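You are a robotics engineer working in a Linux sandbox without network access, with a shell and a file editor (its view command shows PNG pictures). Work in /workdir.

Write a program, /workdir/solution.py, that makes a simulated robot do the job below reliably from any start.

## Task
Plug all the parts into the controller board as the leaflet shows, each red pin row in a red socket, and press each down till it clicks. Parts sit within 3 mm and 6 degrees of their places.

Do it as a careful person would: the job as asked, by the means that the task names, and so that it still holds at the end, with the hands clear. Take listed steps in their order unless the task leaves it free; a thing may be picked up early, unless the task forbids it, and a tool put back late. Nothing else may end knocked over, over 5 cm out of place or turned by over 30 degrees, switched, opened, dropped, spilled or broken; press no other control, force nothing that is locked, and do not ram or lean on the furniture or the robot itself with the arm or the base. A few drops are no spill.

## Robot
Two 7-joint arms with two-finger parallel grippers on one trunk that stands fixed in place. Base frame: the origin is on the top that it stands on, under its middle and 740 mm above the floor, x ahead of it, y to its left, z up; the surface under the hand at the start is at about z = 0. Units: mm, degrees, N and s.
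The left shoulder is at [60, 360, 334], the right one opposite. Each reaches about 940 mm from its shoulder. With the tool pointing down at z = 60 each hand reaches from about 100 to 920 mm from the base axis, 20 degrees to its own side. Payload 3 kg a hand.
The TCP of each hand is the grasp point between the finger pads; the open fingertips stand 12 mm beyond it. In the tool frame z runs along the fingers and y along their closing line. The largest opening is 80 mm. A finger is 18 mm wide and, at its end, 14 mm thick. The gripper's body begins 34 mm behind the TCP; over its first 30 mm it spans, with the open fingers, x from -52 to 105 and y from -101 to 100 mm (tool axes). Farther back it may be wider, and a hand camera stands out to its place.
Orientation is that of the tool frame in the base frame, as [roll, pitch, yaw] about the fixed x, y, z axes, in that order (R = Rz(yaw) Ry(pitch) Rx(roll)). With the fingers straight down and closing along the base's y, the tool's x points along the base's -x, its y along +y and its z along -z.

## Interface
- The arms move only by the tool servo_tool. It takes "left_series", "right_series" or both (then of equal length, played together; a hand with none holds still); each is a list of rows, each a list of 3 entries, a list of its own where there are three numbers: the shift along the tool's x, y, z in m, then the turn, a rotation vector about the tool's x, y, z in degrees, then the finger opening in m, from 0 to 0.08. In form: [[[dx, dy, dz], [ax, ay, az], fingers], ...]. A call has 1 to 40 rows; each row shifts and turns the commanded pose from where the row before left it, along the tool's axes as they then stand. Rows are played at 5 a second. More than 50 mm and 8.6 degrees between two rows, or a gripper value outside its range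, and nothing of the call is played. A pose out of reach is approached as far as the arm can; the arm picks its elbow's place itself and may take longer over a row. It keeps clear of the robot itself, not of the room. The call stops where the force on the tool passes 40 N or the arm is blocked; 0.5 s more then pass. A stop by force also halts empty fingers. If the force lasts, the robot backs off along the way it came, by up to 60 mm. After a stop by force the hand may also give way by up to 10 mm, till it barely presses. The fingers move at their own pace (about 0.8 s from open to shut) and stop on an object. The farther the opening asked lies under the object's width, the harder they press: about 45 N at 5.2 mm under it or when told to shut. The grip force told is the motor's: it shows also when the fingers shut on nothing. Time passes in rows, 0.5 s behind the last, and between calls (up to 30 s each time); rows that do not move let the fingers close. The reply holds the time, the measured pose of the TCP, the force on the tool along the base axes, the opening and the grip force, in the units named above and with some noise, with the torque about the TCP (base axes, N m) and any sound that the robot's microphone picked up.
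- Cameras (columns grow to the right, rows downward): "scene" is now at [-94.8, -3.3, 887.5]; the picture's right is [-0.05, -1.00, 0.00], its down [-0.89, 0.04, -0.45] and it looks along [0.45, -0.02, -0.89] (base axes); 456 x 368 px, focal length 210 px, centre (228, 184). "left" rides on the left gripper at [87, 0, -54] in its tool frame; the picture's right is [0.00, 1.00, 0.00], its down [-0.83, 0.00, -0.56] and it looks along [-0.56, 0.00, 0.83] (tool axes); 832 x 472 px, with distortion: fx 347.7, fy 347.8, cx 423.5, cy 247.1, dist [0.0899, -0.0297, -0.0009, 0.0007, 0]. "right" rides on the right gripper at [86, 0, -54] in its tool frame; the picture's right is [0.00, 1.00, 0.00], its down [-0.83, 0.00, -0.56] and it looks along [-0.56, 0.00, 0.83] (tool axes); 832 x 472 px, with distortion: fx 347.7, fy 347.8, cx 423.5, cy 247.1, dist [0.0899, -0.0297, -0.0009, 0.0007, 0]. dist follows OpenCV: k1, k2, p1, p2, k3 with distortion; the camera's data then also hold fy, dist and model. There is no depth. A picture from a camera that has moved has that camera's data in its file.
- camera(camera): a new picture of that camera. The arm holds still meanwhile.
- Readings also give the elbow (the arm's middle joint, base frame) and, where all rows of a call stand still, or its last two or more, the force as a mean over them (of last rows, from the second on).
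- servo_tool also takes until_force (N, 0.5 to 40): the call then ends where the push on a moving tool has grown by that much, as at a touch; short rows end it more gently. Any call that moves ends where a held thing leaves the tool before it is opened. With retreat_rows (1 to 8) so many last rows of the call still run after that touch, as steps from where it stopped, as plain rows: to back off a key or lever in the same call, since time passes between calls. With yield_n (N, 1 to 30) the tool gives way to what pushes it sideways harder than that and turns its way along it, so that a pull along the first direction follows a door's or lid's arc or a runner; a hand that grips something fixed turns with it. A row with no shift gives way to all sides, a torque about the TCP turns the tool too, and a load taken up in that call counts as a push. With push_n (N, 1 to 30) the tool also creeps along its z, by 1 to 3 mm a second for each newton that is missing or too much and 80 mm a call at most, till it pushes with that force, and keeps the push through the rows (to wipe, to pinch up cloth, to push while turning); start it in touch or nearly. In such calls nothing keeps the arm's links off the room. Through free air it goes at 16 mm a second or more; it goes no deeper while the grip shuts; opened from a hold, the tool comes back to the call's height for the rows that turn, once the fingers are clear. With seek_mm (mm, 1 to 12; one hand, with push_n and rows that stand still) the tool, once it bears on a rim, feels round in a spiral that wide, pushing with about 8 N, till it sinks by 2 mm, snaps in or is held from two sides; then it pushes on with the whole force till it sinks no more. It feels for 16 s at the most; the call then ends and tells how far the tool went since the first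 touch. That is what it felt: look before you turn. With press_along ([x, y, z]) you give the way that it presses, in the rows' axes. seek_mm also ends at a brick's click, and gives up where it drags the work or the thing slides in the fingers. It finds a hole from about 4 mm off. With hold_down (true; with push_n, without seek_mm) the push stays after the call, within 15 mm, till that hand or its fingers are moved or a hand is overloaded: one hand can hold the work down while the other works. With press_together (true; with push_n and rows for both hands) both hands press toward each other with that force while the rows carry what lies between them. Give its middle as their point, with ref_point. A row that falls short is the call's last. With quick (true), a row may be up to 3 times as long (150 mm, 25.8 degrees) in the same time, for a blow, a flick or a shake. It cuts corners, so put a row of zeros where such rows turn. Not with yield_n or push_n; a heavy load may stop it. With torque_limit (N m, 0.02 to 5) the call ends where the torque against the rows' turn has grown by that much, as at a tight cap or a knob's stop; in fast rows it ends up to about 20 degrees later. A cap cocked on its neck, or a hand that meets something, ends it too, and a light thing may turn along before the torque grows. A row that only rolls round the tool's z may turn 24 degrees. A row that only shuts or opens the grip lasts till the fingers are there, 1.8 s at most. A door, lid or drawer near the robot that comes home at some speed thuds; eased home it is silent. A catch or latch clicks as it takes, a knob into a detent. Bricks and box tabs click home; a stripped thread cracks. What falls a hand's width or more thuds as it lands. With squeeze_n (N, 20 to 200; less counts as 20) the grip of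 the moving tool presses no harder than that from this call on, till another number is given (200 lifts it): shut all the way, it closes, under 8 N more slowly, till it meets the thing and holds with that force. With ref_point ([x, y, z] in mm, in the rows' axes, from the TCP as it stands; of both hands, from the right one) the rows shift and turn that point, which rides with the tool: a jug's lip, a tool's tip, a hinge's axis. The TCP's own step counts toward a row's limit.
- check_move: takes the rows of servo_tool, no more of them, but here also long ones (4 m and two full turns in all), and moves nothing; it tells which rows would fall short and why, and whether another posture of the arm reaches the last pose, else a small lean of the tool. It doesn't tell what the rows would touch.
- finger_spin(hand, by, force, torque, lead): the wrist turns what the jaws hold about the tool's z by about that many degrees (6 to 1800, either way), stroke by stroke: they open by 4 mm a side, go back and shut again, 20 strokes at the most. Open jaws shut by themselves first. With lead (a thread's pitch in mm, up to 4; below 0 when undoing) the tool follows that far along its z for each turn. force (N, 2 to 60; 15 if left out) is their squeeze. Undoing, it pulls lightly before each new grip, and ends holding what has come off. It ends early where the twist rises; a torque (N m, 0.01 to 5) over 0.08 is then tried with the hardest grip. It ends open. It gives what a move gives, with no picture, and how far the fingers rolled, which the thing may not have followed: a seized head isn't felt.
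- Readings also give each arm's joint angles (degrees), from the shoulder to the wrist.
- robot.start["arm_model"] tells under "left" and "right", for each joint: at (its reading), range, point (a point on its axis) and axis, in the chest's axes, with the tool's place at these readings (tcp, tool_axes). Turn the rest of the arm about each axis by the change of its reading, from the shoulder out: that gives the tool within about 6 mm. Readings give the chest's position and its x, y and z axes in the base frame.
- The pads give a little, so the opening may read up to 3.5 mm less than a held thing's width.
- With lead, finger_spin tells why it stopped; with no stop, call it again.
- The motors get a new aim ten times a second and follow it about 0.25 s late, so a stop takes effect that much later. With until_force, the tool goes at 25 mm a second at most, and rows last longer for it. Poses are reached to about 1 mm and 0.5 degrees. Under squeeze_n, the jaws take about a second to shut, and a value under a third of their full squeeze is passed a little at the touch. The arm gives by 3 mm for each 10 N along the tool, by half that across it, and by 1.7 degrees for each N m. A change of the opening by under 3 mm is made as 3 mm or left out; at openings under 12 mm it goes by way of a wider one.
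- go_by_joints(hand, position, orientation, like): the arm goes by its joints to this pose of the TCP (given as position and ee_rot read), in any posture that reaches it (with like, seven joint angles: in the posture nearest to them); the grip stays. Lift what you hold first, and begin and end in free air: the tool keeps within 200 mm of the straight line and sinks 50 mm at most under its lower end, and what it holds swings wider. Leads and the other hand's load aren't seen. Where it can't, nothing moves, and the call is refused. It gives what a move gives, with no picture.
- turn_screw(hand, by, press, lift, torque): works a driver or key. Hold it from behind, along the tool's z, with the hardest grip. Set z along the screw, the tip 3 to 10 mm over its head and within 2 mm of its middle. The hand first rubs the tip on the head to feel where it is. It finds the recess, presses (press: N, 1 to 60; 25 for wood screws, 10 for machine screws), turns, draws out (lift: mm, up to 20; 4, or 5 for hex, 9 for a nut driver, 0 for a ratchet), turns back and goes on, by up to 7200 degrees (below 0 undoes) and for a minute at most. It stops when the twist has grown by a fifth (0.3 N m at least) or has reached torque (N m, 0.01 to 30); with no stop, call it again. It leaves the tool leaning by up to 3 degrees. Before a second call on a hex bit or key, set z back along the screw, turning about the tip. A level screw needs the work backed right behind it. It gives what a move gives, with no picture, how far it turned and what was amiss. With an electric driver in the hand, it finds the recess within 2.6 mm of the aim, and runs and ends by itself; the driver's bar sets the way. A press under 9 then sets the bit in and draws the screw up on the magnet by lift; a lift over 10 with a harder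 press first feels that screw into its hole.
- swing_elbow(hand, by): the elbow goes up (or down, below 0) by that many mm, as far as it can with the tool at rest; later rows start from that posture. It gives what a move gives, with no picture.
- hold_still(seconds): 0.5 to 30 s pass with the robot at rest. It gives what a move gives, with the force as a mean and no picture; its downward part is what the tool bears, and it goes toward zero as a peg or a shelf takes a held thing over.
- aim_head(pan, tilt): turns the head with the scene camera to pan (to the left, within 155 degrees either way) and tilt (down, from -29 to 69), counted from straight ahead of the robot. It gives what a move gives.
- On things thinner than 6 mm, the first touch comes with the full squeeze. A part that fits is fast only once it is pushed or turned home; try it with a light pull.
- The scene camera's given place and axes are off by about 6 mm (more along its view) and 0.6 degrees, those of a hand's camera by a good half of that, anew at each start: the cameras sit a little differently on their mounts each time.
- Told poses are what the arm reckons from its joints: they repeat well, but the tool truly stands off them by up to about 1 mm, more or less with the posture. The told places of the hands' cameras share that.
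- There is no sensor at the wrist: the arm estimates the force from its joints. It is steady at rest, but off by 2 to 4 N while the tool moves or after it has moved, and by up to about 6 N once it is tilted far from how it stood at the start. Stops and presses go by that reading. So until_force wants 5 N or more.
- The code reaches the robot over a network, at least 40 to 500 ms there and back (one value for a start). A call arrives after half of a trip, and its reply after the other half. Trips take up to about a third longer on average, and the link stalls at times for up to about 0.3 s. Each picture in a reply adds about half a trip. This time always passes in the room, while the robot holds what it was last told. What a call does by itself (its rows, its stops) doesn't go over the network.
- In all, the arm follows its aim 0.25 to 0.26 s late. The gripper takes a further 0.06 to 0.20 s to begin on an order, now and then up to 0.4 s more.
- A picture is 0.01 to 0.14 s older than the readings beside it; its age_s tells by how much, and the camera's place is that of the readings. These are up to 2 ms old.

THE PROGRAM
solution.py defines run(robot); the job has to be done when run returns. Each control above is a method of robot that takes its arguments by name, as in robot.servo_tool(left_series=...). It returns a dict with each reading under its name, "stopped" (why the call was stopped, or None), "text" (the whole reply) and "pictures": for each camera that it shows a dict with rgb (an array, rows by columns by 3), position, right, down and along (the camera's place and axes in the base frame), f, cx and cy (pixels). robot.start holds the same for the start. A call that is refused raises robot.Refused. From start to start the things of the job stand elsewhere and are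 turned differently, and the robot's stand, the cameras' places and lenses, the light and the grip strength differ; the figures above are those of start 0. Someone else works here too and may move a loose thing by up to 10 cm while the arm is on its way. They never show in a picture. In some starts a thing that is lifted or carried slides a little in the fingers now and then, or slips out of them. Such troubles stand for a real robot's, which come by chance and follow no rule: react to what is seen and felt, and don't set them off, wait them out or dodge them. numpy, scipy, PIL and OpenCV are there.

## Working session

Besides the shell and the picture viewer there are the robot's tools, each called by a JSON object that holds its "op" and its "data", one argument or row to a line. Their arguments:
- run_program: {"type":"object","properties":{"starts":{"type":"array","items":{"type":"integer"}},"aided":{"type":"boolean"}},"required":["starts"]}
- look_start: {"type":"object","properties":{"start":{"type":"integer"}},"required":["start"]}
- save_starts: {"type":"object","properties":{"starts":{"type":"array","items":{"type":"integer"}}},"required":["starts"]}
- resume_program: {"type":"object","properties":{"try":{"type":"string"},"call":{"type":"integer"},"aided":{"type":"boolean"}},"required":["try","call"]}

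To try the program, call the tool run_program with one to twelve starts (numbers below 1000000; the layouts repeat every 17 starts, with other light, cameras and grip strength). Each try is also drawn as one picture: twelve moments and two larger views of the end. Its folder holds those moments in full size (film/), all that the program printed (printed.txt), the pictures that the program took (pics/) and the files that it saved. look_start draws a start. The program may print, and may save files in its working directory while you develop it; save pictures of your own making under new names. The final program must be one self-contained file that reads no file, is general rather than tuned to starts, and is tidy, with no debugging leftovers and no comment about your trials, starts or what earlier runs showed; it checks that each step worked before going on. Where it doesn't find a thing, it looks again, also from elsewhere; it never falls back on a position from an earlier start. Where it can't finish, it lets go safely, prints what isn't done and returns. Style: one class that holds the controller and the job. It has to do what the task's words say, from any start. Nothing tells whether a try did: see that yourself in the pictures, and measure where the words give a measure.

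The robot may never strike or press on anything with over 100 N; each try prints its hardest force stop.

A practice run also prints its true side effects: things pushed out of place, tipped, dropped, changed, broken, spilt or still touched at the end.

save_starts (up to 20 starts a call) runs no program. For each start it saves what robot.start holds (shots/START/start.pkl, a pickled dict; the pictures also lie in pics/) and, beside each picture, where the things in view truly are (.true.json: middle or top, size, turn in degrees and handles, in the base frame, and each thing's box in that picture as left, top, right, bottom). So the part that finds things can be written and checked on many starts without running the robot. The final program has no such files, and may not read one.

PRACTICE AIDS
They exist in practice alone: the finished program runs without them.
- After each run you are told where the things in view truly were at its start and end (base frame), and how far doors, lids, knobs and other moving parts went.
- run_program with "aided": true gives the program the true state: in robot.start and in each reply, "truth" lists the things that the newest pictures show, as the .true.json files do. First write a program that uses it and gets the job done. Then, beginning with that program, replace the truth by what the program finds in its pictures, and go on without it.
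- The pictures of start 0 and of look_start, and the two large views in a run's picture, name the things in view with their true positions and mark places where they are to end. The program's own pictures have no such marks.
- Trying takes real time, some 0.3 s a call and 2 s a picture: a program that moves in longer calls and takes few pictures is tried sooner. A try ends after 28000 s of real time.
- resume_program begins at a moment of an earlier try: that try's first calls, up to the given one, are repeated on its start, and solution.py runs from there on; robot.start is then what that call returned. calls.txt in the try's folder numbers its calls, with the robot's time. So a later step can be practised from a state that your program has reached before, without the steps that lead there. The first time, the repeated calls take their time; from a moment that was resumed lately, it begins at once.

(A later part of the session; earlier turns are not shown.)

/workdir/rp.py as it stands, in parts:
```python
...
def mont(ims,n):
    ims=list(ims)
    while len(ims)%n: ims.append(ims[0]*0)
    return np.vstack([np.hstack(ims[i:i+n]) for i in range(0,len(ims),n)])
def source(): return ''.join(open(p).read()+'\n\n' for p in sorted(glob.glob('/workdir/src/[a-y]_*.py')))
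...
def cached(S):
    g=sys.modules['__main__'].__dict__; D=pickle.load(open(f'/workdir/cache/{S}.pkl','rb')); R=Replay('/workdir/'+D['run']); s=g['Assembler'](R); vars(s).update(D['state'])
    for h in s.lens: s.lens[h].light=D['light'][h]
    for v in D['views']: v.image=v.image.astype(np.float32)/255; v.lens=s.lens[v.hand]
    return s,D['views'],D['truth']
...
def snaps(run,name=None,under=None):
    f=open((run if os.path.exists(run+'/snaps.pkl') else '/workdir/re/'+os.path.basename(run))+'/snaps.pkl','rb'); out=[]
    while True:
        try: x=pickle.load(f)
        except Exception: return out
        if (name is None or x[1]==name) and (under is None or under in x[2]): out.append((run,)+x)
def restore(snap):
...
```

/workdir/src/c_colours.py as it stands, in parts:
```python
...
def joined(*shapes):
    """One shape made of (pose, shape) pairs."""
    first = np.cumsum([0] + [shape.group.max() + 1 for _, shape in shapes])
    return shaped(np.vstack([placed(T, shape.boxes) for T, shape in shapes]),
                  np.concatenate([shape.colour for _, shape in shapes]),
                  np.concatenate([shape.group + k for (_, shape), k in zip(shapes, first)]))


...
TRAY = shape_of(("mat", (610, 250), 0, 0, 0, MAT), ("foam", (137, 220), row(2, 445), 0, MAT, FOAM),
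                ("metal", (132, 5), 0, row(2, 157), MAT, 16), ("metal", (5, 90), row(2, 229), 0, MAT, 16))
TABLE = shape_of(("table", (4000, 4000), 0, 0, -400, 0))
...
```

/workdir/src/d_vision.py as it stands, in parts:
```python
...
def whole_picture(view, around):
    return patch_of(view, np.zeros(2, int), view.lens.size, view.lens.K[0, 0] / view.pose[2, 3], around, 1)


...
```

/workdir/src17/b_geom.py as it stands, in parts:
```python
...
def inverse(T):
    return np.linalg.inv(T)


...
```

```bash
cd /workdir && cat src/i_handle.py src/j_job.py src/z_run.py
```

```text
    # ----- picking up, passing on and putting down -----

    def obstacles(self, spot, without):
        boxes = np.vstack([self.scenery(without), self.barred])
        return boxes[point_gaps(spot[None], boxes)[0] < 150]

    def seat_cost(self, part, seats):
        return seating(seats, self.obstacles(seats[0, :3, 3], part))

    def seat_stances(self, hand, step, grips, part):
        """For grips that carry their parts to a step's seats: the postures over those, and the costs."""
        seats = self.seats(step)
        tools = (seats[:, None] @ grips.tool).reshape(-1, 4, 4)
        q, cost = self.stances(hand, shift(z=45) @ tools, tools, hand_boxes(grips.opening.max()))
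        strain = np.array([self.seat_cost(part, seat[None])(grips) for seat in seats])
        return q.reshape(len(seats), -1, 7), 0.25 * cost.reshape(len(seats), -1) + strain - strain.min(0), strain

    def choose_grip(self, part, step):
        """The hand, the grip and the posture to begin with, by the easiest way from here into the socket."""
        columns = np.array([arm.shoulder[:2] for arm in self.arms.values()])
        pick, offers = picking(part.pose, self.obstacles(part.pose[:3, 3], part), columns), []
        plans = [([[pick]], 12)]
        if step:
            put = self.seat_cost(part, self.seats(step))
            plans = [([[pick, put]], 0), ([[pick, firm], [put]], 1.5), ([[pick, firm], [firm], [put]], 4), *plans]
        for demands, trouble in plans:
            if offers and min(offer[0] for offer in offers) < trouble + 4.5:
                break
            chains = plan_grips(part.kind, demands, self.random)
            for hand in HANDS if chains else ():
                first, last = (bundled([chain.grips[k] for chain in chains]) for k in (0, -1))
                tools = part.pose @ first.coming
                q, cost = self.stances(hand, tools @ shift(z=-50), tools, hand_boxes(first.opening.max()))
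                cost = 0.25 * cost + [trouble + chain.cost for chain in chains]
                if demands != [[pick]]:
                    cost += self.seat_stances(hand if len(demands) % 2 else OTHER[hand], step, last, part)[1].min(0)
                cost += self.random.exponential(0.7 * part.tries, len(cost))
                if np.isfinite(cost.min()):
                    offers.append((cost.min(), hand, some_of(first, cost.argmin()), q[cost.argmin()]))
        return min(offers, key=lambda offer: offer[0])[1:] if offers else None

    def reach(self, hand, goal, floor=None):
        """Feel the open fingers' way to a pose. If a floor lies just under it, find that by touch first."""
        self.glide(hand, goal @ shift(z=(inverse(goal) @ self.tool(hand))[2, 3]))
        if self.glide(hand, goal @ shift(z=-4), pace=5, until_force=9):
            free = self.glide(hand, goal if floor is None else shift(z=-floor - 1.5) @ goal, pace=1.5, until_force=6)
            above = self.tool(hand)[2, 3] - goal[2, 3]
            if floor is not None and above < 2.5:
                goal = goal if free else shift(z=above + max(floor, 0.3)) @ goal
                self.glide(hand, goal)
        return goal if apart(self.tool(hand), goal)[0] < 2.5 else None

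    def back_off(self, hand, mm=45):
        return self.glide(hand, self.tool(hand) @ shift(z=-mm), pace=5, until_force=15)

    def grasp(self, hand, part, grip, goal):
        """Shut the fingers that have come to the goal; if they hold no such part, draw back and give up."""
        if goal is not None:
            self.fingers(hand, 0)
        if goal is None or self.width(hand) < 2 or (abs(self.width(hand) + 1 - grip.width) > 3 and grip.rough < 1.5):
            self.fingers(hand, grip.opening)
            self.back_off(hand)
            raise Setback("the fingers do not get hold of it")
        short = (inverse(self.tool(hand)) @ goal)[:3, 3] * [1, 0, 1]
        part.grip, part.hold, part.pose = shift(*short) @ inverse(grip.tool), grip, None
        self.held[hand] = part

    def pull_free(self, hand, height=10):
        """Lift gently; a part that sticks is rocked until it comes."""
        start = self.tool(hand)
        for rock in np.tile([[1.5, 0], [0, 1.5]], (5, 1)):
            if self.glide(hand, shift(z=height) @ start, pace=1.5, until_force=10) or self.width(hand) < 2:
                return
            pulled = shift(z=self.tool(hand)[2, 3] + 3.5 - start[2, 3]) @ start
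            self.glide(hand, pulled @ shift(*rock), pulled @ shift(*-rock), pulled, pace=1.5, rest=1)
            if self.tool(hand)[2, 3] > start[2, 3] + height - 2:
                return
            self.glide(hand, self.tool(hand))
        self.let_go(hand)
        raise Setback("it sticks fast")

    def pick_up(self, part, step):
        """Take a loose part; returns the hand that has it, or None if the fingers have no room round it."""
        choice = self.choose_grip(part, step)
        part.tries += 1
        if choice is None:
            return None
        hand, grip, q = choice
        self.fingers(hand, grip.opening)
        need(self.travel(hand, q), "the arm finds no way to it")
        found = self.measure(part, [self.look(hand)], part.pose, ((1.5, 1.5, 0.6), 1.5))
        off, turned = apart(found.pose, part.pose)
        need(found.edges > 4 and found.share > 0.15 and off < 5 and turned < 10, "it has been moved")
        part.pose, part.lead = found.pose, found.lead
        goal = part.pose @ grip.coming
        tips = corners(placed(goal, hand_boxes(grip.opening)[:2])).reshape(-1, 3)
        floor = (tips[:, 2] - floor_heights(tips[:, :2], self.ground())).min()
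        self.grasp(hand, part, grip, self.reach(hand, goal, floor if abs(floor) < 2 else None))
        self.pull_free(hand)
        self.glide(hand, shift(z=50) @ self.aim[hand], pace=15)
        need(self.width(hand) > 2, "it slips out of the fingers")
        return hand

    def side_view(self, hand):
        """The other camera's picture, if it can be had, of the far side of a hand's part."""
        part, tool = self.held[hand], self.tool(hand)
        heading = np.degrees(np.arctan2(tool[1, 0], tool[0, 0]))
        view = self.look_at(OTHER[hand], middle_of(part.kind, tool @ part.grip), 185, heading, 25, 100)
        self.travel(OTHER[hand], self.rest_posture(OTHER[hand]), other_stays=True)
        return [view] if view else []

    def examine(self, hand, views, fresh=False):
        """Measure how a part sits in the fingers; between the pads it mostly slides and swivels."""
        need(self.width(hand) > 2, "it slips out of the fingers")
        part, tool = self.held[hand], self.tool(hand)
        doubt = ((1.2, 0.4, 1), (1.5, 4, 2)) if fresh else ((0.7, 0.4, 0.5), (1, 1.2, 1))
        expected, doubt, slip = tool @ part.grip, (*doubt, tool[:3, :3]), ((3, 1, 3), (5, 12, 4), tool[:3, :3])
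        found = self.measure(part, views, expected, doubt, slip)
        if found.share < 0.25 and len(views) == 1:
            found = self.measure(part, views + self.side_view(hand), expected, doubt, slip)
        if found.share < 0.25:
            middles = [middle_of(part.kind, expected), carry(tool, 10 * UP)]
            elsewhere = max(search_free(part.kind, found.patches, middles), key=lambda one: one.edges)
            found = elsewhere if elsewhere.edges > 1.3 * found.edges + 2 else found
        need(found.edges > 3 and found.share > 0.12, "it cannot be made out in the fingers")
        part.grip, part.lead = inverse(tool) @ found.pose, found.lead
        part.hold.tool = inverse(part.grip)

    def meeting(self, giver, grip):
        """Postures in which one hand holds its part out and the other stands before it, or None."""
        taker, scenery = OTHER[giver], self.scenery()
        tools = {giver: self.held[giver].hold.tool, taker: grip.tool}
        askew = sum(angle(TURNS @ tools[hand][:3, 2], np.array([0.15, -SIDE[hand], -0.9])) ** 2 for hand in HANDS)
        foam = min(carry(self.mat, grid((-220, 220), [0], [0]))[:, 1], key=abs)
        places = grid((330, 410), (0, foam), (140, 220, 300))
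        P = pose(TURNS[np.argsort(askew)[:30], None], places).reshape(-1, 4, 4)
        give, cost = self.postures(giver, P @ tools[giver], self.load(giver), scenery, 15)
        take, more = self.postures(taker, P @ grip.tool @ shift(z=-50), hand_boxes(grip.opening), scenery, 15)
        cost += more + P[:, 2, 3] / 60 + 1.5 * (P[:, 1, 3] == 0)
        for k in np.argsort(cost)[:min(15, np.isfinite(cost).sum())]:
            coming = follow(self.arms[taker], take[k], P[k] @ grip.tool)
            leaving = follow(self.arms[giver], give[k], P[k] @ tools[giver] @ shift(z=-50))
            if (coming is not None and leaving is not None
                    and self.room(taker, take[k:k + 1], hand_boxes(grip.opening), scenery, give[k])[0] > 8
                    and self.room(taker, coming[-1:], PALM[-1:], scenery, give[k])[0] > 5
                    and self.room(giver, leaving[-1:], PALM, scenery)[0] > 8):
                return cost[k], give[k], take[k]
        return None

    def choose_meeting(self, giver, step):
        """The other hand's grip and both postures for passing a part on, on the easiest way to its socket."""
        part, offers = self.held[giver], []
        put = self.seat_cost(part, self.seats(step))
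        for demands, hand, trouble in (([[put]], OTHER[giver], 0), ([[firm], [put]], giver, 2.5)):
            if offers and min(offer[0] for offer in offers) < trouble + 5:
                break
            chains = plan_grips(part.kind, demands, self.random, part.hold)
            if chains:
                cost = self.seat_stances(hand, step, bundled([chain.grips[-1] for chain in chains]), part)[1].min(0)
                cost += [trouble + chain.cost for chain in chains]
                for k in np.argsort(cost)[:min(4, np.isfinite(cost).sum())]:
                    meeting = self.meeting(giver, chains[k].grips[0])
                    offers += [(cost[k] + 0.15 * meeting[0], chains[k].grips[0], *meeting[1:])] if meeting else []
        need(offers, "the other hand cannot take it over")
        return min(offers, key=lambda offer: offer[0])[1:]

    def hand_over(self, giver, step):
        """Pass a part to the other hand for a better grip; returns the hand that has it in the end."""
        part, taker = self.held[giver], OTHER[giver]
        grip, give, take = self.choose_meeting(giver, step)
        self.fingers(taker, grip.opening)
        need(self.travel(giver, give) and self.travel(taker, take, other_stays=True), "the hands do not meet")
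        view, planned = self.look(taker), part.hold.tool
        self.examine(giver, [self.look(giver), view])
        if apart(planned, part.hold.tool)[1] > 20 or passing(part.hold, grip) > 5:
            return giver
        found = self.measure(part, [view], self.tool(giver) @ part.grip, (0.8, 0.3))
        opening = part.hold.opening
        self.grasp(taker, part, grip, self.reach(taker, found.pose @ grip.tool))
        self.held[giver] = None
        self.fingers(giver, opening)
        self.back_off(giver, 50)
        self.examine(taker, [self.look(taker), self.look(giver)], fresh=True)
        return taker

    def let_go(self, hand):
        part, self.held[hand] = self.held[hand], None
        part.pose = self.tool(hand) @ part.grip
        self.fingers(hand, max(part.hold.opening, self.width(hand) + 5))
        self.back_off(hand)

    def put_down(self, hand):
        """Lay a hand's part on a free, level spot within easy reach."""
        spots = carry(self.mat, grid(range(-420, 421, 20), range(-80, 81, 20), [0]))
        floors = floor_heights(spots[:, None, :2] + grid((-35, 0, 35), (-35, 0, 35)), self.ground())
        spots[:, 2] = floors.max(1)
        others = np.vstack([self.barred, self.scenery()[len(self.ground()):]])
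        cost = (np.linalg.norm(spots - self.tool(hand)[:3, 3], axis=1) / 80 + np.abs(spots[:, 1]) / 200
                + np.maximum(350 - spots[:, 0], 0) / 25 + np.maximum(55 - point_gaps(spots, others).min(1), 0) / 4
                + 99 * ((np.ptp(floors, axis=1) > 1) | (spots[:, 2] > FOAM + 1)))
        best, rot = np.argsort(cost)[:36:2], turn("z", np.arange(0, 360, 45)) @ DOWN
        depth = corners(self.load(hand))[..., 2].max()
        tools = pose(rot, spots[best, None] + depth * UP).reshape(-1, 4, 4)
        q, effort = self.stances(hand, shift(z=50) @ tools, tools, self.load(hand))
        for k in np.argsort(effort + 2 * np.repeat(cost[best], len(rot)))[:min(8, np.isfinite(effort).sum())]:
            if self.travel(hand, q[k]):
                self.glide(hand, shift(z=6) @ tools[k], pace=5, until_force=9)
                break
        self.glide(hand, shift(z=-self.tool(hand)[2, 3]) @ self.aim[hand], pace=2, until_force=6)
        self.let_go(hand)

    def empty_hands(self):
        """Put down what is held, and look for what has been lost."""
        for hand, part in self.held.items():
            if part is None:
                continue
            self.glide(hand, rest=4)
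            if self.width(hand) > 2:
                self.put_down(hand)
            else:
                self.held[hand] = None
                self.fingers(hand, 80)
                self.forget(part, self.tool(hand)[:3, 3])
    # ----- plugging in -----

    def sight_socket(self, view, step):
        """Correct the board's pose by what a picture shows round a step's socket."""
        seat = self.seats(step)[0]
        patches = cuts([view], corners(box(seat[:3, 3] - 6 * UP, (110, 100, 12), seat[:3, :3])), 0,
                       self.around(board=False))
        need(patches, "its socket is out of sight")
        boards = [align(SOCKETS, patches, self.board, (2, 2, 0.8), (0.3, 0.3, 1), smears=(2, 1, 0.5, 0, 0))]
        if edge_match(SOCKETS, patches, boards[0])[1] < 0.45:
            moved = climb(BOARD, patches, np.array([self.board] * 3), (4, 4, 1), (0.5, 0.5, 1), (2, 1, 0.7, 0.5))[0]
            boards += [align(SOCKETS, patches, T, 5, 2, smears=(3, 2, 2, 1, 1, 0.5, 0, 0)) for T in (self.board, moved)]
        shares = [edge_match(SOCKETS, patches, T)[1] - 0.05 * (T is not boards[0]) for T in boards]
        need(max(shares) > 0.22, "the board is not where it was")
        self.move_board(boards[np.argmax(shares)])

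    def line_up(self, hand, step, twin, side_views=()):
        """Look at a held part and its socket; returns the pose of the tool that would seat it."""
        view = self.look(hand)
        self.examine(hand, [view, *side_views])
        self.sight_socket(view, step)
        return self.seats(step)[twin] @ self.held[hand].hold.tool

    def height_in(self, step, T):
        """How high a part at T stands over a step's seat; infinite unless its pins are over their holes."""
        seat = alike(step[0], self.seats(step)[0], T)
        (x, y, z), turned = (inverse(seat) @ T)[:3, 3], apart(seat, T)[1]
        return max(z, turned / 3) if np.hypot(x, y) < 2.2 and z < step[0].entry + 1.5 and turned < 13 else np.inf

    def press(self, hand, force, goal):
        """Push straight down, step by step up to a force, and ease off as soon as something clicks."""
        clicks, pauses = self.clicks, 0
        while self.clicks == clicks and pauses < 2 and self.tool(hand)[2, 3] > goal[2, 3] - 5:
            missing = force - np.linalg.norm(self.force(hand))
            pauses += missing < 3
            if not self.glide(hand, shift(z=-np.clip(0.25 * missing, 0.1, 3)) @ self.aim[hand], rest=1):
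                break
        self.glide(hand, self.tool(hand))

    def seek(self, hand, mm):
        """Feel round for the holes under a light push."""
        self.glide(hand, rest=8, push_n=16, seek_mm=mm, press_along=(-self.tool(hand)[2, :3]).tolist())
        self.aim[hand] = shift(z=-0.3 * self.force(hand)[2]) @ self.tool(hand)

    def push_in(self, hand, goal, seek_mm):
        """Set a held part on its socket and press it in; tells whether it has clicked."""
        clicks, entered = self.clicks, goal[2, 3] + self.held[hand].kind.entry - 2
        self.glide(hand, shift(z=-1) @ goal, pace=1.5, until_force=6)
        if self.clicks == clicks:
            self.press(hand, 15, goal)
        if self.clicks == clicks and self.tool(hand)[2, 3] > entered:
            self.seek(hand, seek_mm)
        if self.clicks == clicks and self.tool(hand)[2, 3] < entered + 0.5:
            self.press(hand, 35, goal)
        return self.clicks > clicks

    def plug_in(self, hand, step):
        """Press a held part into its socket and let go; tells whether the grip allowed that."""
        part, entry = self.held[hand], step[0].entry
        for attempt in range(3):
            q, cost, strain = self.seat_stances(hand, step, some_of(part.hold, None), part)
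            twin = cost.argmin()
            if strain[twin, 0] > 7.5 or np.isinf(cost[twin, 0]):
                return False
            need(self.travel(hand, q[twin, 0]), "the arm finds no way to its socket")
            goal = self.line_up(hand, step, twin, self.side_view(hand) if attempt else [])
            for height in (entry + 5, entry + 2):
                strain = self.seat_cost(part, self.seats(step)[twin, None])(some_of(part.hold, None))[0]
                if strain > 11 or apart(self.tool(hand), goal)[1] > 25:
                    self.glide(hand, shift(z=30) @ self.aim[hand])
                    return False
                if not self.glide(hand, shift(z=height) @ goal, pace=5, until_force=9):
                    self.glide(hand, shift(z=30) @ self.aim[hand])
                    raise Setback("something is in the way over its socket")
                goal = self.line_up(hand, step, twin) if height > entry + 3 else goal
            clicked = self.push_in(hand, goal, 1.5 + 0.5 * attempt)
            if not clicked:
                self.line_up(hand, step, twin)
            if clicked or self.height_in(step, self.tool(hand) @ part.grip) < entry - 2:
                self.let_go(hand)
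                part.step, part.clicked, part.pose = step, clicked, self.seats(step)[twin]
                self.secure(part, [self.look(hand)])
                return True
            self.pull_free(hand, entry + 4)
            self.glide(hand, shift(z=25) @ self.aim[hand])
        raise Setback("its pins do not find the holes")

    def stands(self, part, views):
        """How high over its seat the pictures show a part; infinite if it is not in there, the right way round."""
        seat = alike(part.kind, self.seats(part.step)[0], part.pose)
        part.lead = min(part.lead, 30)
        found = self.measure(part, views, seat, ((0.7, 0.7, 1.5), 1.5), (3, 8))
        return self.height_in(part.step, found.pose) if found.edges > 3 and found.share > 0.12 else np.inf

    def press_home(self, part):
        """Press on a part's top with shut fingers."""
        top = part.pose @ shift(z=corners(part.kind.hull)[..., 2].max())
        tools = top @ pose(turn("z", np.arange(0, 360, 30)) @ DOWN, TIP * UP)
        tight = crowding(box_gaps(placed(tools, hand_boxes(0)), self.obstacles(top[:3, 3], part)).min(1) - 3)
        tight += np.abs(tools[:, :3, 1] @ top[:3, int(part.kind.shape.size[0] > part.kind.shape.size[1])])
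        offers = []
        for hand in HANDS:
            q, cost = self.stances(hand, shift(z=40) @ tools, tools, hand_boxes(0))
            k = (0.2 * cost + tight).argmin()
            offers.append((0.2 * cost[k] + tight[k], hand, q[k], tools[k]))
        cost, hand, q, tool = min(offers, key=lambda offer: offer[0])
        self.fingers(hand, 0)
        need(np.isfinite(cost) and self.travel(hand, q), "the arm finds no way to press it")
        if self.glide(hand, shift(z=8) @ tool, pace=5, until_force=9):
            clicks = self.clicks
            self.glide(hand, shift(z=-3) @ tool, pace=1.5, until_force=6)
            if self.clicks == clicks:
                self.press(hand, 35, tool)
            part.clicked |= self.clicks > clicks
        self.glide(hand, shift(z=40) @ tool)
        self.fingers(hand, 40)

    def secure(self, part, views):
        """Make sure that a part is pressed home and sits right; otherwise it counts as loose again."""
        for attempt in range(4):
            height = self.stands(part, views)
            if height < 1.6 and (part.clicked or attempt > 1):
                return
            if attempt == 3 or (np.isinf(height) and attempt):
                break
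            if np.isfinite(height) and (attempt or not part.clicked):
                self.press_home(part)
            views = self.close_views(part.pose[:3, 3])
        part.step, part.clicked = None, False
        raise Setback("it does not click home")

    # ----- the job -----

    def make_room(self, part):
        """Move the nearest loose part away from one that the fingers cannot get at."""
        others = [other for other in self.loose() if other is not part and apart(other.pose, part.pose)[0] < 90]
        for other in sorted(others, key=lambda other: apart(other.pose, part.pose)[0]):
            hand = self.inspect(other) and self.pick_up(other, None)
            if hand:
                return self.put_down(hand)

    def fit(self, step):
        """One attempt at a step of the leaflet."""
        part = self.locate(step[0])
        for place in self.open_steps():
            if place[0] is part.kind and part.tries < 2 and np.isfinite(self.height_in(place, part.pose)):
                part.step, part.tries, part.pose = place, 2, alike(part.kind, self.seats(place)[0], part.pose)
                return self.secure(part, self.close_views(part.pose[:3, 3]))
        hand = self.pick_up(part, step)
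        if hand is None:
            self.make_room(part)
        need(hand, "the fingers have no room round it")
        need(part.hold.rough < 1.5, "it has to be laid down where the fingers have more room")
        self.examine(hand, [self.look(hand)], fresh=True)
        for _ in range(5):
            if self.plug_in(hand, step):
                return
            hand = self.hand_over(hand, step)
        raise Setback("no grip on it suits its socket")

    def review(self):
        """Look the full board over once more, from two sides."""
        views = [view for x in (-55, 55) for view in self.close_views(carry(self.board, (x, 0, SEAT)))]
        for part in [part for part in self.parts if part.step]:
            spot = part.pose[:3, 3]
            self.secure(part, sorted(views, key=lambda view: angle(view.pose[:3, 2], spot - view.pose[:3, 3]))[:3])

    def open_steps(self):
        return [step for step in STEPS if all(part.step != step for part in self.parts)]

    def assemble(self):
        """Work through the leaflet, trying each step again after a setback."""
        for jitter in (0, 25, 25):
            views = self.get_bearings(jitter)
            if views:
                break
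        else:
            return "the board is nowhere to be seen"
        self.take_stock(views, first=True)
        setbacks = dict.fromkeys([*STEPS, None], 0)
        while True:
            step = next(iter(self.open_steps()), None)
            try:
                self.empty_hands()
                if setbacks[step] % 4 == 3:
                    self.start_afresh()
                if step is None:
                    return self.review()
                self.fit(step)
            except Setback as setback:
                setbacks[step] += 1
                if setbacks[step] == 12:
                    return str(setback)

    def finish(self, trouble):
        """Let go of everything, draw the arms back and tell what is not done."""
        with suppress(Setback):
            self.empty_hands()
        for hand in HANDS * 2:
            self.travel(hand, self.rest_posture(hand), other_stays=True)
        for hand in HANDS:
            self.fingers(hand, 80)
        if trouble:
            print("Not plugged in:", ", ".join(step[0].name for step in self.open_steps()), "-", trouble)
        else:
            print("All parts are plugged in.")
def run(robot):
    assembler = Assembler(robot)
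    assembler.finish(assembler.assemble())
```

```bash
cd /workdir && cat rp.py dev.py e6.py t46.py ed.py; ls runs; free -m | head -2
```

```text
# replay helpers: load(src) gives the solution's namespace; Replay feeds recorded replies
import pickle,glob,sys,os,numpy as np,cv2
cv2.setNumThreads(1)
def calls(run):
    f=open(run+'/calls.pkl','rb'); out=[]
    while True:
        try: out.append(pickle.load(f))
        except Exception: return out
_files={}
def picfile(run,n,c):
    if n==0: return f'{run}/pics/000_{c}.png'
    if run not in _files:
        F=sorted([f for f in glob.glob(run+'/pics/*.png') if not os.path.basename(f).startswith('000')],key=lambda f:int(os.path.basename(f).split('_')[0]))
        N=[k for k,x in enumerate(calls(run)) if x[0]=='camera']; _files[run]=dict(zip(N,F[-len(N):]))
    return _files[run][n]
def with_rgb(run,n,r):
    r=dict(r); r['pictures']={c:{**p,'rgb':cv2.imread(picfile(run,n,c))[...,::-1].copy()} for c,p in r.get('pictures',{}).items()}
    return r
class Replay:
    class Refused(Exception): pass
    class Done(Exception): pass
    def __init__(s,run,n=0,stop=10**9):
        s.run=os.path.abspath(run); s.C=calls(run); s.n=n; s.stop=stop; s.start=with_rgb(s.run,0,s.C[0][2])
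    def __getattr__(s,name):
        def call(**kw):
            s.n+=1
            if s.n>=min(len(s.C),s.stop+1): raise s.Done()
            nm,k,r=s.C[s.n]
            if nm!=name: raise s.Done(f'diverged at {s.n}: {nm} vs {name}')
            if isinstance(r,str): raise s.Refused(r)
            return with_rgb(s.run,s.n,r)
        return call
def mont(ims,n):
    ims=list(ims)
    while len(ims)%n: ims.append(ims[0]*0)
    return np.vstack([np.hstack(ims[i:i+n]) for i in range(0,len(ims),n)])
def source(): return ''.join(open(p).read()+'\n\n' for p in sorted(glob.glob('/workdir/src/[a-y]_*.py')))
def view_at(s,R,n):
    "the view of picture call n for assembler s"
    k=n
    while 'left_position' not in R.C[k][2]: k-=1
    s.reading=R.C[k][2]; R.n=n-1; s.robot=R
    return s.look(R.C[n][1]['camera'])
def show(v,shape,T,around,size=200,edges=True,border=3):
    g=sys.modules['__main__'].__dict__; cut,corners,placed,draw=(g[k] for k in('cut','corners','placed','draw'))
    p=cut(v,corners(placed(T,shape.boxes)),border,around,fine=4)
    if p is None: return np.zeros((size,size,3),np.uint8)
    d,f=draw(p,placed(T,shape.boxes)); lab=np.where((f>=0)&(d<p.hidden),shape.group[f//3]*3+f%3+1,0).astype(np.float32)
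    n=max(p.image.shape[:2]); z=size/n; im=cv2.resize(p.image,None,fx=z,fy=z,interpolation=cv2.INTER_CUBIC); lab=cv2.resize(lab,im.shape[1::-1],interpolation=cv2.INTER_NEAREST)
    e=(np.diff(lab,axis=0)[:,1:]!=0)|(np.diff(lab,axis=1)[1:]!=0); w=im[:-1,:-1]
    if edges: w[e]=w[e]*.5+np.array([0,.5,.5])
    out=np.zeros((size,size,3),np.float32); out[:im.shape[0],:im.shape[1]]=im[::-1,::-1][:size,:size]
    return (np.clip(out,0,1)**.75*255).astype(np.uint8)[...,::-1].copy()
def cached(S):
    g=sys.modules['__main__'].__dict__; D=pickle.load(open(f'/workdir/cache/{S}.pkl','rb')); R=Replay('/workdir/'+D['run']); s=g['Assembler'](R); vars(s).update(D['state'])
    for h in s.lens: s.lens[h].light=D['light'][h]
    for v in D['views']: v.image=v.image.astype(np.float32)/255; v.lens=s.lens[v.hand]
    return s,D['views'],D['truth']
import io,functools
@functools.lru_cache(64)
def _img(run,n,h): return cv2.imread(picfile(run,n,h))[...,::-1].astype(np.float32)/255
_R={}
def snaps(run,name=None,under=None):
    f=open((run if os.path.exists(run+'/snaps.pkl') else '/workdir/re/'+os.path.basename(run))+'/snaps.pkl','rb'); out=[]
    while True:
        try: x=pickle.load(f)
        except Exception: return out
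        if (name is None or x[1]==name) and (under is None or under in x[2]): out.append((run,)+x)
def restore(snap):
    "assembler, args, kwargs at a snapshot"
    g=sys.modules['__main__'].__dict__; run,n,name,stack,data=snap
    if run not in _R: R=Replay(run); _R[run]=(R,g['Assembler'](R))
    R,s0=_R[run]; s=object.__new__(g['Assembler']); vars(s).update(vars(s0)); R.n=n
    class L(pickle.Unpickler):
        def persistent_load(_,i):
            if i=='Record': return g['Record']
            if isinstance(i,str): return next(k for k in g['KINDS'] if k.name==i)
            return g['Record'](n=i[1],hand=i[2],pose=np.array(i[3]),tool=np.array(i[4]),robot=g['shaped'](np.array(i[5])),lens=s.lens[i[2]],image=_img(R.run,i[1],i[2]))
    state,light,a,k=L(io.BytesIO(data)).load(); vars(s).update(state)
    for h in light: s.lens[h].light=light[h]
    return s,a,k
# dev wrapper appended to the build: records the replies, traces methods, saves snapshots
import io, pickle, time, traceback, copy, os
class Recorder:
    def __init__(s,robot):
        s.robot=robot; s.start=robot.start; s.Refused=robot.Refused; s.n=0; s.out=open('calls.pkl','wb'); s.dbg=open('dbg.txt','w'); s.t=0; s.stack=[]
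        s.put('start',{},robot.start)
    def put(s,name,kw,r):
        if isinstance(r,dict):
            r=dict(r); r['pictures']={c:{k:v for k,v in p.items() if k!='rgb'} for c,p in r.get('pictures',{}).items()}; s.t=r.get('time',s.t)
        pickle.dump((name,kw,r),s.out); s.out.flush()
    def __getattr__(s,name):
        def call(**kw):
            s.n+=1
            try: r=getattr(s.robot,name)(**kw)
            except s.Refused as e: s.put(name,kw,str(e)); s.note('REFUSED',name,str(e)[:200]); raise
            s.put(name,kw,r); t=r.get('text','')
            if r.get('stopped') or 'heard' in t: s.note('  !',name,str(r.get('stopped')).split(': ',1)[-1][:60],t[t.find('heard'):][:30] if 'heard' in t else '')
            return r
        return call
    def note(s,*a): print(f'{s.n:4d} {s.t:6.1f}',*a,file=s.dbg,flush=True)
class Saver(pickle.Pickler):
    def persistent_id(s,o):
        if o is Record: return 'Record'
        if isinstance(o,Record):
            if any(o is k for k in KINDS): return o.name
            if 'image' in vars(o): return ('view',o.n,o.hand,o.pose.tolist(),0,o.robot.boxes.tolist())
def brief(v):
    if isinstance(v,np.ndarray):
        if v.shape==(4,4): return '<%s z%s y%.0f>'%(np.round(v[:3,3],1).tolist(),np.round(v[:3,2],2).tolist(),np.degrees(np.arctan2(v[1,0],v[0,0])))
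        return str(np.round(v,1).tolist()) if v.size<8 else 'arr%s'%(v.shape,)
    if isinstance(v,Record):
        d=vars(v)
        if 'kind' in d: return d['kind'].name
        if 'name' in d: return d['name']
        if 'image' in d: return 'view'
        return '{'+' '.join(f'{k}={brief(x)}' for k,x in d.items() if k not in('patches','boxes','coming','touch','level'))+'}'
    if isinstance(v,(list,tuple)): return '['+' '.join(brief(x) for x in v[:6])+']'
    if isinstance(v,(float,np.floating)): return f'{v:.2f}'
    return str(v)
QUIET={'look_from','moved','listen','spacing','height_in','tool','joints','width','load','room','stand','postures','rest_posture','ground','lying','scenery','around','glide','settle','swing','look','route','force','fingers','travel','socket','where','look_at','clearance','reachable','seats','loose','move_board','steer','steady_look','stances','obstacles','seat_cost','seat_stances','missing','top_view','patches_at','open_steps','back_off','close_views','survey','sight_pads','note_clutter','find_leaflet','sight_board','meeting'}
def desc(g): return f"[{'xyz'[np.abs(g.tool[:3,1]).argmax()]}{g.width:.0f}/{g.opening:.0f} a{angle(g.tool[:3,2],-UP):.0f} tip{np.round(carry(g.tool,(0,0,TIP)),0).astype(int).tolist()} sk{apart(g.tool,g.coming)[1]:.0f} c{g.cost:.1f}]"
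def off(s,h):
    p=s.held[h]; T=s.tool(h)@(p.grip if p else shift(z=TIP)); d=[(inverse(s.seats(x)[0])@T)[:3,3] for x in STEPS]; return min(d,key=np.linalg.norm)
def traced(name,f):
    def g(s,*a,**k):
        R=s.robot; t=time.process_time(); R.depth=R.__dict__.get('depth',0)+1
        if name in SNAP and not s.robot.__dict__.get('nosnap') and R.__dict__.get('snap',True):
            fh=io.BytesIO(); sv=Saver(fh); sv.lens=s.lens; sv.dump(({k_:(v if k_!='reading' else {**v,'pictures':{}}) for k_,v in vars(s).items() if k_ not in('robot','lens','views')},{h:s.lens[h].light for h in HANDS},a,k))
            with open('snaps.pkl','ab') as out: pickle.dump((R.n,name,list(R.stack),fh.getvalue()),out)
        R.stack.append(name)
        if name in('press','seek','push_in'): p0=off(s,a[0]); c0=s.clicks
        try: r=f(s,*a,**k)
        except Setback as e: R.note(' '*R.depth+name,'SETBACK',e); raise
        finally: R.depth-=1; R.stack.pop()
        if name=='measure':
            d=inverse(a[2])@r.pose; R.note(' '*R.depth+'measure',len(a[1]),'d',np.round(a[2][:3,:3]@d[:3,3],1).tolist(),'%.1f deg e%.1f sh%.2f m%.1f sp%.1f seen%.2f lead%.0f'%(apart(d,np.eye(4))[1],r.edges,r.share,r.mean,r.spill,r.seen,r.lead))
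        elif name=='sight_socket': R.note(' '*R.depth+'board',brief(s.board),'%.2f'%np.degrees(np.arctan2(s.board[1,0],s.board[0,0])))
        elif name in('choose_grip','choose_meeting') and r:
            g=r[1] if name=='choose_grip' else r[0]; R.note(' '*R.depth+name,brief(a[0]),r[0] if name=='choose_grip' else '',desc(g),f'({time.process_time()-t:.0f})')
        elif name=='inspect': R.note(' '*R.depth+name,brief(a[0]),brief(a[0].pose),'lead%.0f'%a[0].lead,r,f'({time.process_time()-t:.0f})')
        elif name=='grasp': R.note(' '*R.depth+name,a[0],'w',s.width(a[0]),s.reading[a[0]+'_grasp_force'],'F',s.reading[a[0]+'_force'],'short',np.round((inverse(s.tool(a[0]))@a[3])[:3,3],1).tolist())
        elif name=='reach': R.note(' '*R.depth+name,brief(a[2]) if len(a)>2 else '','dz %.1f'%(r-a[1])[2,3] if r is not None else 'FAIL '+str(np.round((inverse(a[1])@s.tool(a[0]))[:3,3],1)))
        elif name in('press','seek','push_in'): R.note(' '*R.depth+name,a[1] if name!='push_in' else '','click' if s.clicks>c0 else '','from',np.round(p0,1).tolist(),'to',np.round(off(s,a[0]),1).tolist(),'F',s.reading[a[0]+'_force'])
        elif name not in QUIET|{'fit','examine','line_up','let_go','pick_up','locate','secure','plug_in','pull_free'} or (name in('travel','look_at') and not r): R.note(' '*R.depth+name,*[brief(x) for x in a],'->',brief(r),f'({time.process_time()-t:.1f})')
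        return r
    return g
SNAP={'fit','measure','sight_socket','choose_grip','choose_meeting','inspect','plug_in','examine','stands','take_stock','travel','put_down'}
_look=Assembler.look
def _numbered(s,h):
    v=_look(s,h); v.n=s.robot.n; return v
Assembler.look=_numbered
for _n,_f in list(vars(Assembler).items()):
    if callable(_f) and not _n.startswith('_') and _n not in QUIET-{'travel','look_at'}: setattr(Assembler,_n,traced(_n,_f))
LIMIT,GIVEUP=2000,4
class Dev(Assembler):
    count=None
    def fit(s,step):
        if s.reading['time']>LIMIT: raise TimeoutError('dev limit')
        s.robot.note('FIT',STEPS.index(step),step[0].name)
        s.robot.count[step]=s.robot.count.get(step,0)+1
        return Assembler.fit(s,step)
    def open_steps(s): return [x for x in Assembler.open_steps(s) if s.robot.count.get(x,0)<GIVEUP]
def run(robot):
    R=Recorder(robot); R.count={}; s=Dev(R)
    try: s.finish(s.assemble())
    except Exception: traceback.print_exc(file=R.dbg); R.dbg.flush(); print(traceback.format_exc()[-200:])
    print(round(s.reading['time']),s.clicks,round(time.process_time()),[STEPS.index(x) for x in Assembler.open_steps(s)],list(R.count.values()))
# t46.py RUN n : trace take_stock
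from rp import *
exec(source())
np.set_printoptions(suppress=True,linewidth=200,precision=1)
run='runs/'+sys.argv[1]
_search=search
def search(kind,patches,spot,ground,*a):
    f=_search(kind,patches,spot,ground,*a); print('  ',kind.name[:9],spot,len(patches),'->',f.pose[:3,3],'e%.1f sh%.2f m%.1f sp%.2f sc%.0f'%(f.edges,f.share,f.mean,f.spill,f.score)); return f
for sn in snaps(run,'take_stock'):
    if sn[1]==int(sys.argv[2]):
        s,a,k=restore(sn); print([k.name for k in s.missing()],'clutter',len(s.clutter),[(k_.name,p) for k_,p in s.empty]); n=len(s.parts)
        P,Cc=s.top_view(a[0]); kind=s.missing()[0]
        im=np.clip(Cc[[COLOUR[c] for c in('blue','green','red')]].transpose(2,1,0)/3+Cc.max(0).T[...,None]/8,0,1)[::-1]
        cv2.imwrite('/tmp/a.png',cv2.resize((im*255).astype(np.uint8),None,fx=2,fy=2))
        s.take_stock(*a,**k); print([(p.kind.name[:8],p.pose[:3,3].round().tolist()) for p in s.parts[n:]])
def sub(f,a,b):
    f=f if '/' in f or f.endswith('.py') else __import__('glob').glob(f'/workdir/src/{f}_*.py')[0]
    s=open(f).read(); assert s.count(a)==1,(f,a,s.count(a)); open(f,'w').write(s.replace(a,b))
def cutout(f,a,b,new):
    f=__import__('glob').glob(f'/workdir/src/{f}_*.py')[0]; s=open(f).read(); i=s.index(a); j=s.index(b,i) if b else len(s); open(f,'w').write(s[:i]+new+s[j:])
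002_start1
003_start0
004_start0
005_start1
006_start0
006_start13
006_start16
007_start1
008_start0
008_start1
008_start12
008_start13
008_start14
008_start4
008_start8
008_start9
009_start1
009_start12
009_start8
009_start9
010_start12
010_start8
010_start9
011_start17
011_start18
011_start19
011_start20
011_start21
011_start22
011_start23
011_start24
011_start25
012_start26
012_start27
012_start28
012_start29
012_start30
012_start31
012_start32
012_start33
012_start34
013_start35
013_start36
013_start37
013_start38
013_start39
013_start40
014_start35
014_start36
014_start37
014_start38
014_start39
014_start40
015_start25
016_start25
017_start41
017_start42
017_start43
017_start44
017_start45
017_start46
017_start47
017_start48
017_start49
017_start50
017_start51
017_start52
               total        used        free      shared  buff/cache   available
Mem:            3984         333        3436          13         440        3651
```

```bash
cd /workdir && export OMP_NUM_THREADS=1 OPENBLAS_NUM_THREADS=1 && sed -i 's/s,a,k=restore(sn); print/s,a,k=restore(sn); s.stand=stand_boxes(s.arms,70,18); print/' t46.py && time python3 t46.py 017_start46 350 | cut -c1-150 && cp /tmp/a.png /tmp/a46.png; python3 t46.py 017_start49 40 | cut -c1-150 | tail -40
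```

```text
['processor'] clutter 39 []
   processor [146.3 279.9   7.3] 2 -> [134.1 271.    9. ] e24.4 sh0.71 m0.6 sp0.02 sc148
   processor [124.3 251.9   7.3] 1 -> [130.9 261.9  19. ] e8.1 sh0.50 m-0.3 sp0.43 sc-30
   processor [230.2 344.   17.3] 2 -> [229.9 337.2   7.7] e13.1 sh0.73 m0.7 sp0.30 sc30
[('processo', [134.0, 271.0, 9.0])]
   processor [ 481.  -107.7    7.2] 2 -> [ 478.5 -100.5   25. ] e6.2 sh0.15 m1.5 sp0.97 sc1247
   long term [ 317.4 -347.9    7.2] 2 -> [ 318.3 -353.8    2.4] e12.6 sh0.32 m2.1 sp0.02 sc833
   long term [ 103.2 -188.2    7.2] 1 -> [ 110.2 -186.9   13.2] e15.0 sh0.31 m1.8 sp0.00 sc766
   long term [ 299.1 -153.9   26.2] 3 -> [ 299.5 -152.5   19.3] e50.0 sh0.64 m1.8 sp0.00 sc1102
   short ter [ 317.4 -347.9    7.2] 2 -> [ 318.2 -350.1    7.2] e15.6 sh0.37 m1.7 sp0.07 sc680
   short ter [ 103.2 -188.2    7.2] 1 -> [ 108.6 -186.1    6.6] e41.0 sh0.80 m1.9 sp0.00 sc830
   short ter [ 299.1 -149.9   26.2] 3 -> [ 299.8 -155.6   19.5] e23.4 sh0.54 m2.1 sp0.89 sc727
   short ter [260.5 226.   26.2] 3 -> [259.  230.8  31.5] e13.7 sh0.28 m0.1 sp0.79 sc28
   stepper d [342.3 366.1   7.2] 2 -> [350.  364.3   8.2] e40.8 sh0.71 m1.4 sp0.02 sc601
   stepper d [ 245.1 -156.    26.2] 3 -> [ 245.3 -150.5   24.1] e9.6 sh0.22 m0.4 sp0.08 sc220
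   stepper d [438.6 182.3  17.2] 3 -> [432.  184.4  18.1] e46.5 sh0.61 m1.4 sp0.20 sc785
   stepper d [ 479.  -107.7    7.2] 2 -> [ 485.3 -118.6   12.4] e9.8 sh0.30 m0.5 sp1.26 sc313
   stepper d [304.5 252.1  26.2] 3 -> [303.3 269.3  18.2] e19.4 sh0.58 m1.0 sp1.22 sc226
   stepper d [372.6 184.2  17.2] 3 -> [363.3 181.3  18.8] e52.6 sh0.66 m1.3 sp0.09 sc685
   knob [ 477.  -107.7    7.2] 2 -> [ 475.3 -107.7    9.7] e8.1 sh0.25 m0.8 sp0.72 sc467
   knob [ 491.  -101.7    7.2] 2 -> [ 484.7 -103.8   22. ] e10.8 sh0.42 m2.9 sp1.03 sc2005
   knob [338.3 366.1   7.2] 2 -> [331.7 367.9   9.7] e3.4 sh0.07 m-0.3 sp0.01 sc-120
   red fuse [ 353.1 -137.9   26.2] 3 -> [ 356.  -137.8   19.1] e28.0 sh0.61 m2.7 sp0.02 sc695
   red fuse [ 475.  -107.7    7.2] 2 -> [ 456.3 -112.1    9.3] e4.6 sh0.52 m-1.0 sp0.14 sc-103
   red fuse [ 491.  -103.7    7.2] 2 -> [ 505.9 -101.2    9.1] e1.2 sh0.46 m-1.3 sp0.01 sc-89
   blue fuse [246.5 276.   26.2] 3 -> [249.2 275.9  22.5] e19.4 sh0.62 m1.6 sp0.83 sc603
   blue fuse [246.5 258.   26.2] 3 -> [241.9 247.2  25.3] e12.8 sh0.60 m0.6 sp0.34 sc87
   blue fuse [246.5 242.   26.2] 3 -> [254.4 255.6  21.1] e8.8 sh0.44 m-0.0 sp0.48 sc-15
   card read [ 471.2 -253.7    7.2] 3 -> [ 458.3 -254.8   12.4] e25.2 sh0.43 m0.3 sp0.79 sc126
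   processor [302.5 260.1  26.2] 3 -> [303.  268.4  18.2] e70.4 sh0.67 m1.9 sp0.00 sc1463
   processor [400.4 334.2  17.2] 2 -> [396.  335.1  17.3] e32.4 sh0.53 m1.9 sp0.43 sc1189
   processor [446.4 310.3  17.2] 3 -> [447.7 311.1   8.3] e31.7 sh0.71 m0.8 sp0.38 sc300
   short ter [ 243.1 -156.    26.2] 3 -> [ 242.8 -149.8    9.3] e0.0 sh0.00 m1.0 sp0.23 sc0
   short ter [454.3 374.3   7.2] 2 -> [455.6 378.1 -15. ] e0.0 sh0.00 m1.0 sp0.22 sc0
   stepper d [300.5 274.1  26.2] 3 -> [303.3 278.7  18.3] e18.4 sh0.33 m1.0 sp0.58 sc427
   knob [454.3 374.3   7.2] 2 -> [460.  370.9 -11.4] e3.7 sh0.15 m0.9 sp0.04 sc193
   knob [ 243.1 -158.    26.2] 3 -> [ 245.7 -152.1   18.4] e21.9 sh0.50 m0.7 sp0.00 sc449
   knob [302.5 278.1  26.2] 3 -> [307.2 280.8  13.3] e4.1 sh0.26 m1.1 sp0.30 sc127
   blue fuse [417.  -99.8  17.2] 3 -> [ 411.3 -104.    12.1] e37.7 sh0.68 m2.0 sp0.09 sc752
   blue fuse [300.5 256.1  26.2] 3 -> [296.  260.   18.8] e15.0 sh0.55 m0.9 sp0.94 sc150
   blue fuse [396.4 332.2  17.2] 2 -> [399.7 337.3  12.3] e8.2 sh0.43 m1.7 sp0.64 sc295
   stepper d [404.4 332.2  17.2] 2 -> [401.5 337.6  16.1] e17.8 sh0.52 m0.8 sp0.56 sc295
   stepper d [ 465.3 -259.7    7.2] 3 -> [ 456.  -252.4    3.3] e12.9 sh0.37 m0.1 sp1.04 sc10
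   stepper d [372.4 332.2  17.2] 2 -> [383.3 336.1  25. ] e16.9 sh0.48 m0.5 sp0.45 sc182
[('display', [247.0, 262.0, 19.0]), ('relay', [489.0, -98.0, 13.0]), ('long ter', [300.0, -153.0, 19.0]), ('stepper ', [363.0, 181.0, 19.0]), ('steppe
real	0m6.456s
user	0m6.289s
sys	0m0.167s
```

```bash
cd /workdir && export OMP_NUM_THREADS=1 OPENBLAS_NUM_THREADS=1 && python3 t46.py 017_start49 40 > /tmp/o.txt; head -12 /tmp/o.txt | cut -c1-150; tail -1 /tmp/o.txt; ls runs/017_start49 | head -20; python3 - <<'E'
from rp import *
exec(source())
s,v,t=cached(32)
for x in t: print(x['name'][:30] if 'name' in x else x, x.get('middle') or x.get('top'))
E
```

```text
['display', 'relay', 'card reader', 'processor', 'long terminal plug', 'short terminal plug', 'short terminal plug', 'stepper driver', 'stepper driver
   display [248.5 254.   26.2] 3 -> [247.2 261.8  19.1] e165.0 sh0.62 m2.0 sp0.03 sc5204
   display [ 479.  -105.7    7.2] 2 -> [ 480.  -113.4   -7.6] e-11.4 sh-0.21 m0.9 sp0.62 sc914
   display [ 299.1 -153.9   26.2] 3 -> [ 232.6 -156.8   56.5] e2.5 sh0.25 m0.1 sp0.24 sc14
   relay [ 479.  -107.7    7.2] 2 -> [488.9 -98.4  13.3] e61.0 sh0.65 m2.0 sp0.13 sc2995
   relay [ 243.1 -156.    26.2] 3 -> [ 241.  -152.2   13.3] e-0.6 sh-0.05 m0.2 sp0.42 sc27
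   relay [444.6 184.3  17.2] 3 -> [437.  191.6   4.8] e9.9 sh0.47 m1.5 sp0.35 sc155
   card read [ 453.3 -257.7   17.2] 3 -> [ 452.6 -250.8    6.3] e17.2 sh0.39 m0.7 sp0.83 sc186
   card read [446.3 384.3   7.2] 2 -> [449.7 382.3   2.8] e23.9 sh0.53 m0.4 sp0.66 sc139
   card read [ 479.  -107.7    7.2] 2 -> [ 470.9 -103.7   12.6] e13.3 sh0.39 m0.3 sp1.34 sc164
   processor [246.5 274.   26.2] 3 -> [245.3 268.9  29.9] e55.2 sh0.56 m1.0 sp1.32 sc1021
   processor [246.5 238.   26.2] 3 -> [245.2 254.6  29.2] e29.8 sh0.59 m1.2 sp1.73 sc798
[('display', [247.0, 262.0, 19.0]), ('relay', [489.0, -98.0, 13.0]), ('long ter', [300.0, -153.0, 19.0]), ('stepper ', [363.0, 181.0, 19.0]), ('stepper ', [432.0, 184.0, 18.0]), ('short te', [109.0, -186.0, 7.0]), ('stepper ', [350.0, 364.0, 8.0]), ('red fuse', [356.0, -138.0, 19.0]), ('processo', [303.0, 268.0, 18.0]), ('blue fus', [411.0, -104.0, 12.0]), ('knob', [246.0, -152.0, 18.0]), ('short te', [318.0, -350.0, 7.0]), ('card rea', [450.0, 382.0, 3.0]), ('stepper ', [402.0, 338.0, 16.0])]
calls.pkl
calls.txt
dbg.txt
film
film.png
pics
printed.txt
snaps.pkl
solution.py
stepper driver None
stepper driver None
processor module None
display module None
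heater relay None
controller leaflet None
controller board None
controller kit board None
stepper driver None
stepper driver None
card reader None
red fuse None
blue fuse None
long terminal plug None
short terminal plug None
short terminal plug None
menu knob None
yellow duster None
```

View /tmp/a.png

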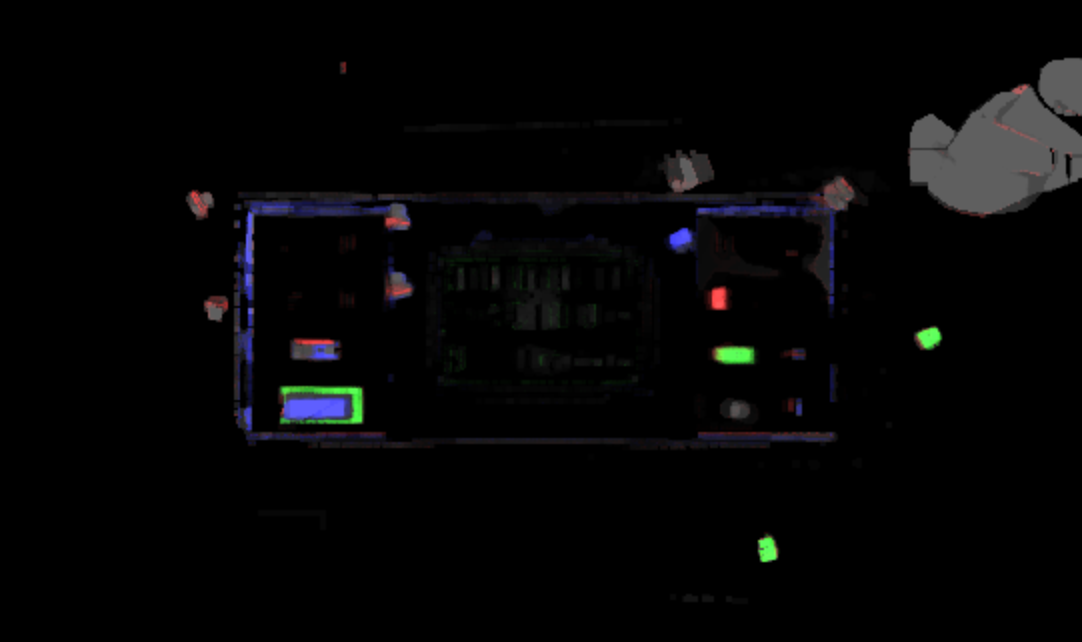

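```bash
cd /workdir && export OMP_NUM_THREADS=1 OPENBLAS_NUM_THREADS=1 && cat > t48.py <<'E'
from rp import *
exec(source())
np.set_printoptions(suppress=True,linewidth=200,precision=1)
run='runs/'+sys.argv[1]
sn=snaps(run,'take_stock')[0]
s,a,k=restore(sn)
print(inverse(s.board)@s.mat)
V=a[0][-4:]
ims=[]
for v in V:
    p=whole_picture(v,joined((s.mat,TABLE),(s.mat,TRAY)))
    e=(np.diff(p.expected,axis=0)[:,1:]!=0)|(np.diff(p.expected,axis=1)[1:]!=0)
    im=v.image.copy(); im[:-1,:-1][e]=im[:-1,:-1][e]*.4+np.array([0,.6,0])
    ims.append((im[...,::-1]*255).astype(np.uint8))
cv2.imwrite('/tmp/a.png',mont(ims,2))
E
python3 t48.py 017_start49
```

```text
[[ 1.   0.  -0.   0.1]
 [-0.   1.   0.  -0.3]
 [ 0.  -0.   1.  -0. ]
 [ 0.   0.   0.   1. ]]
```

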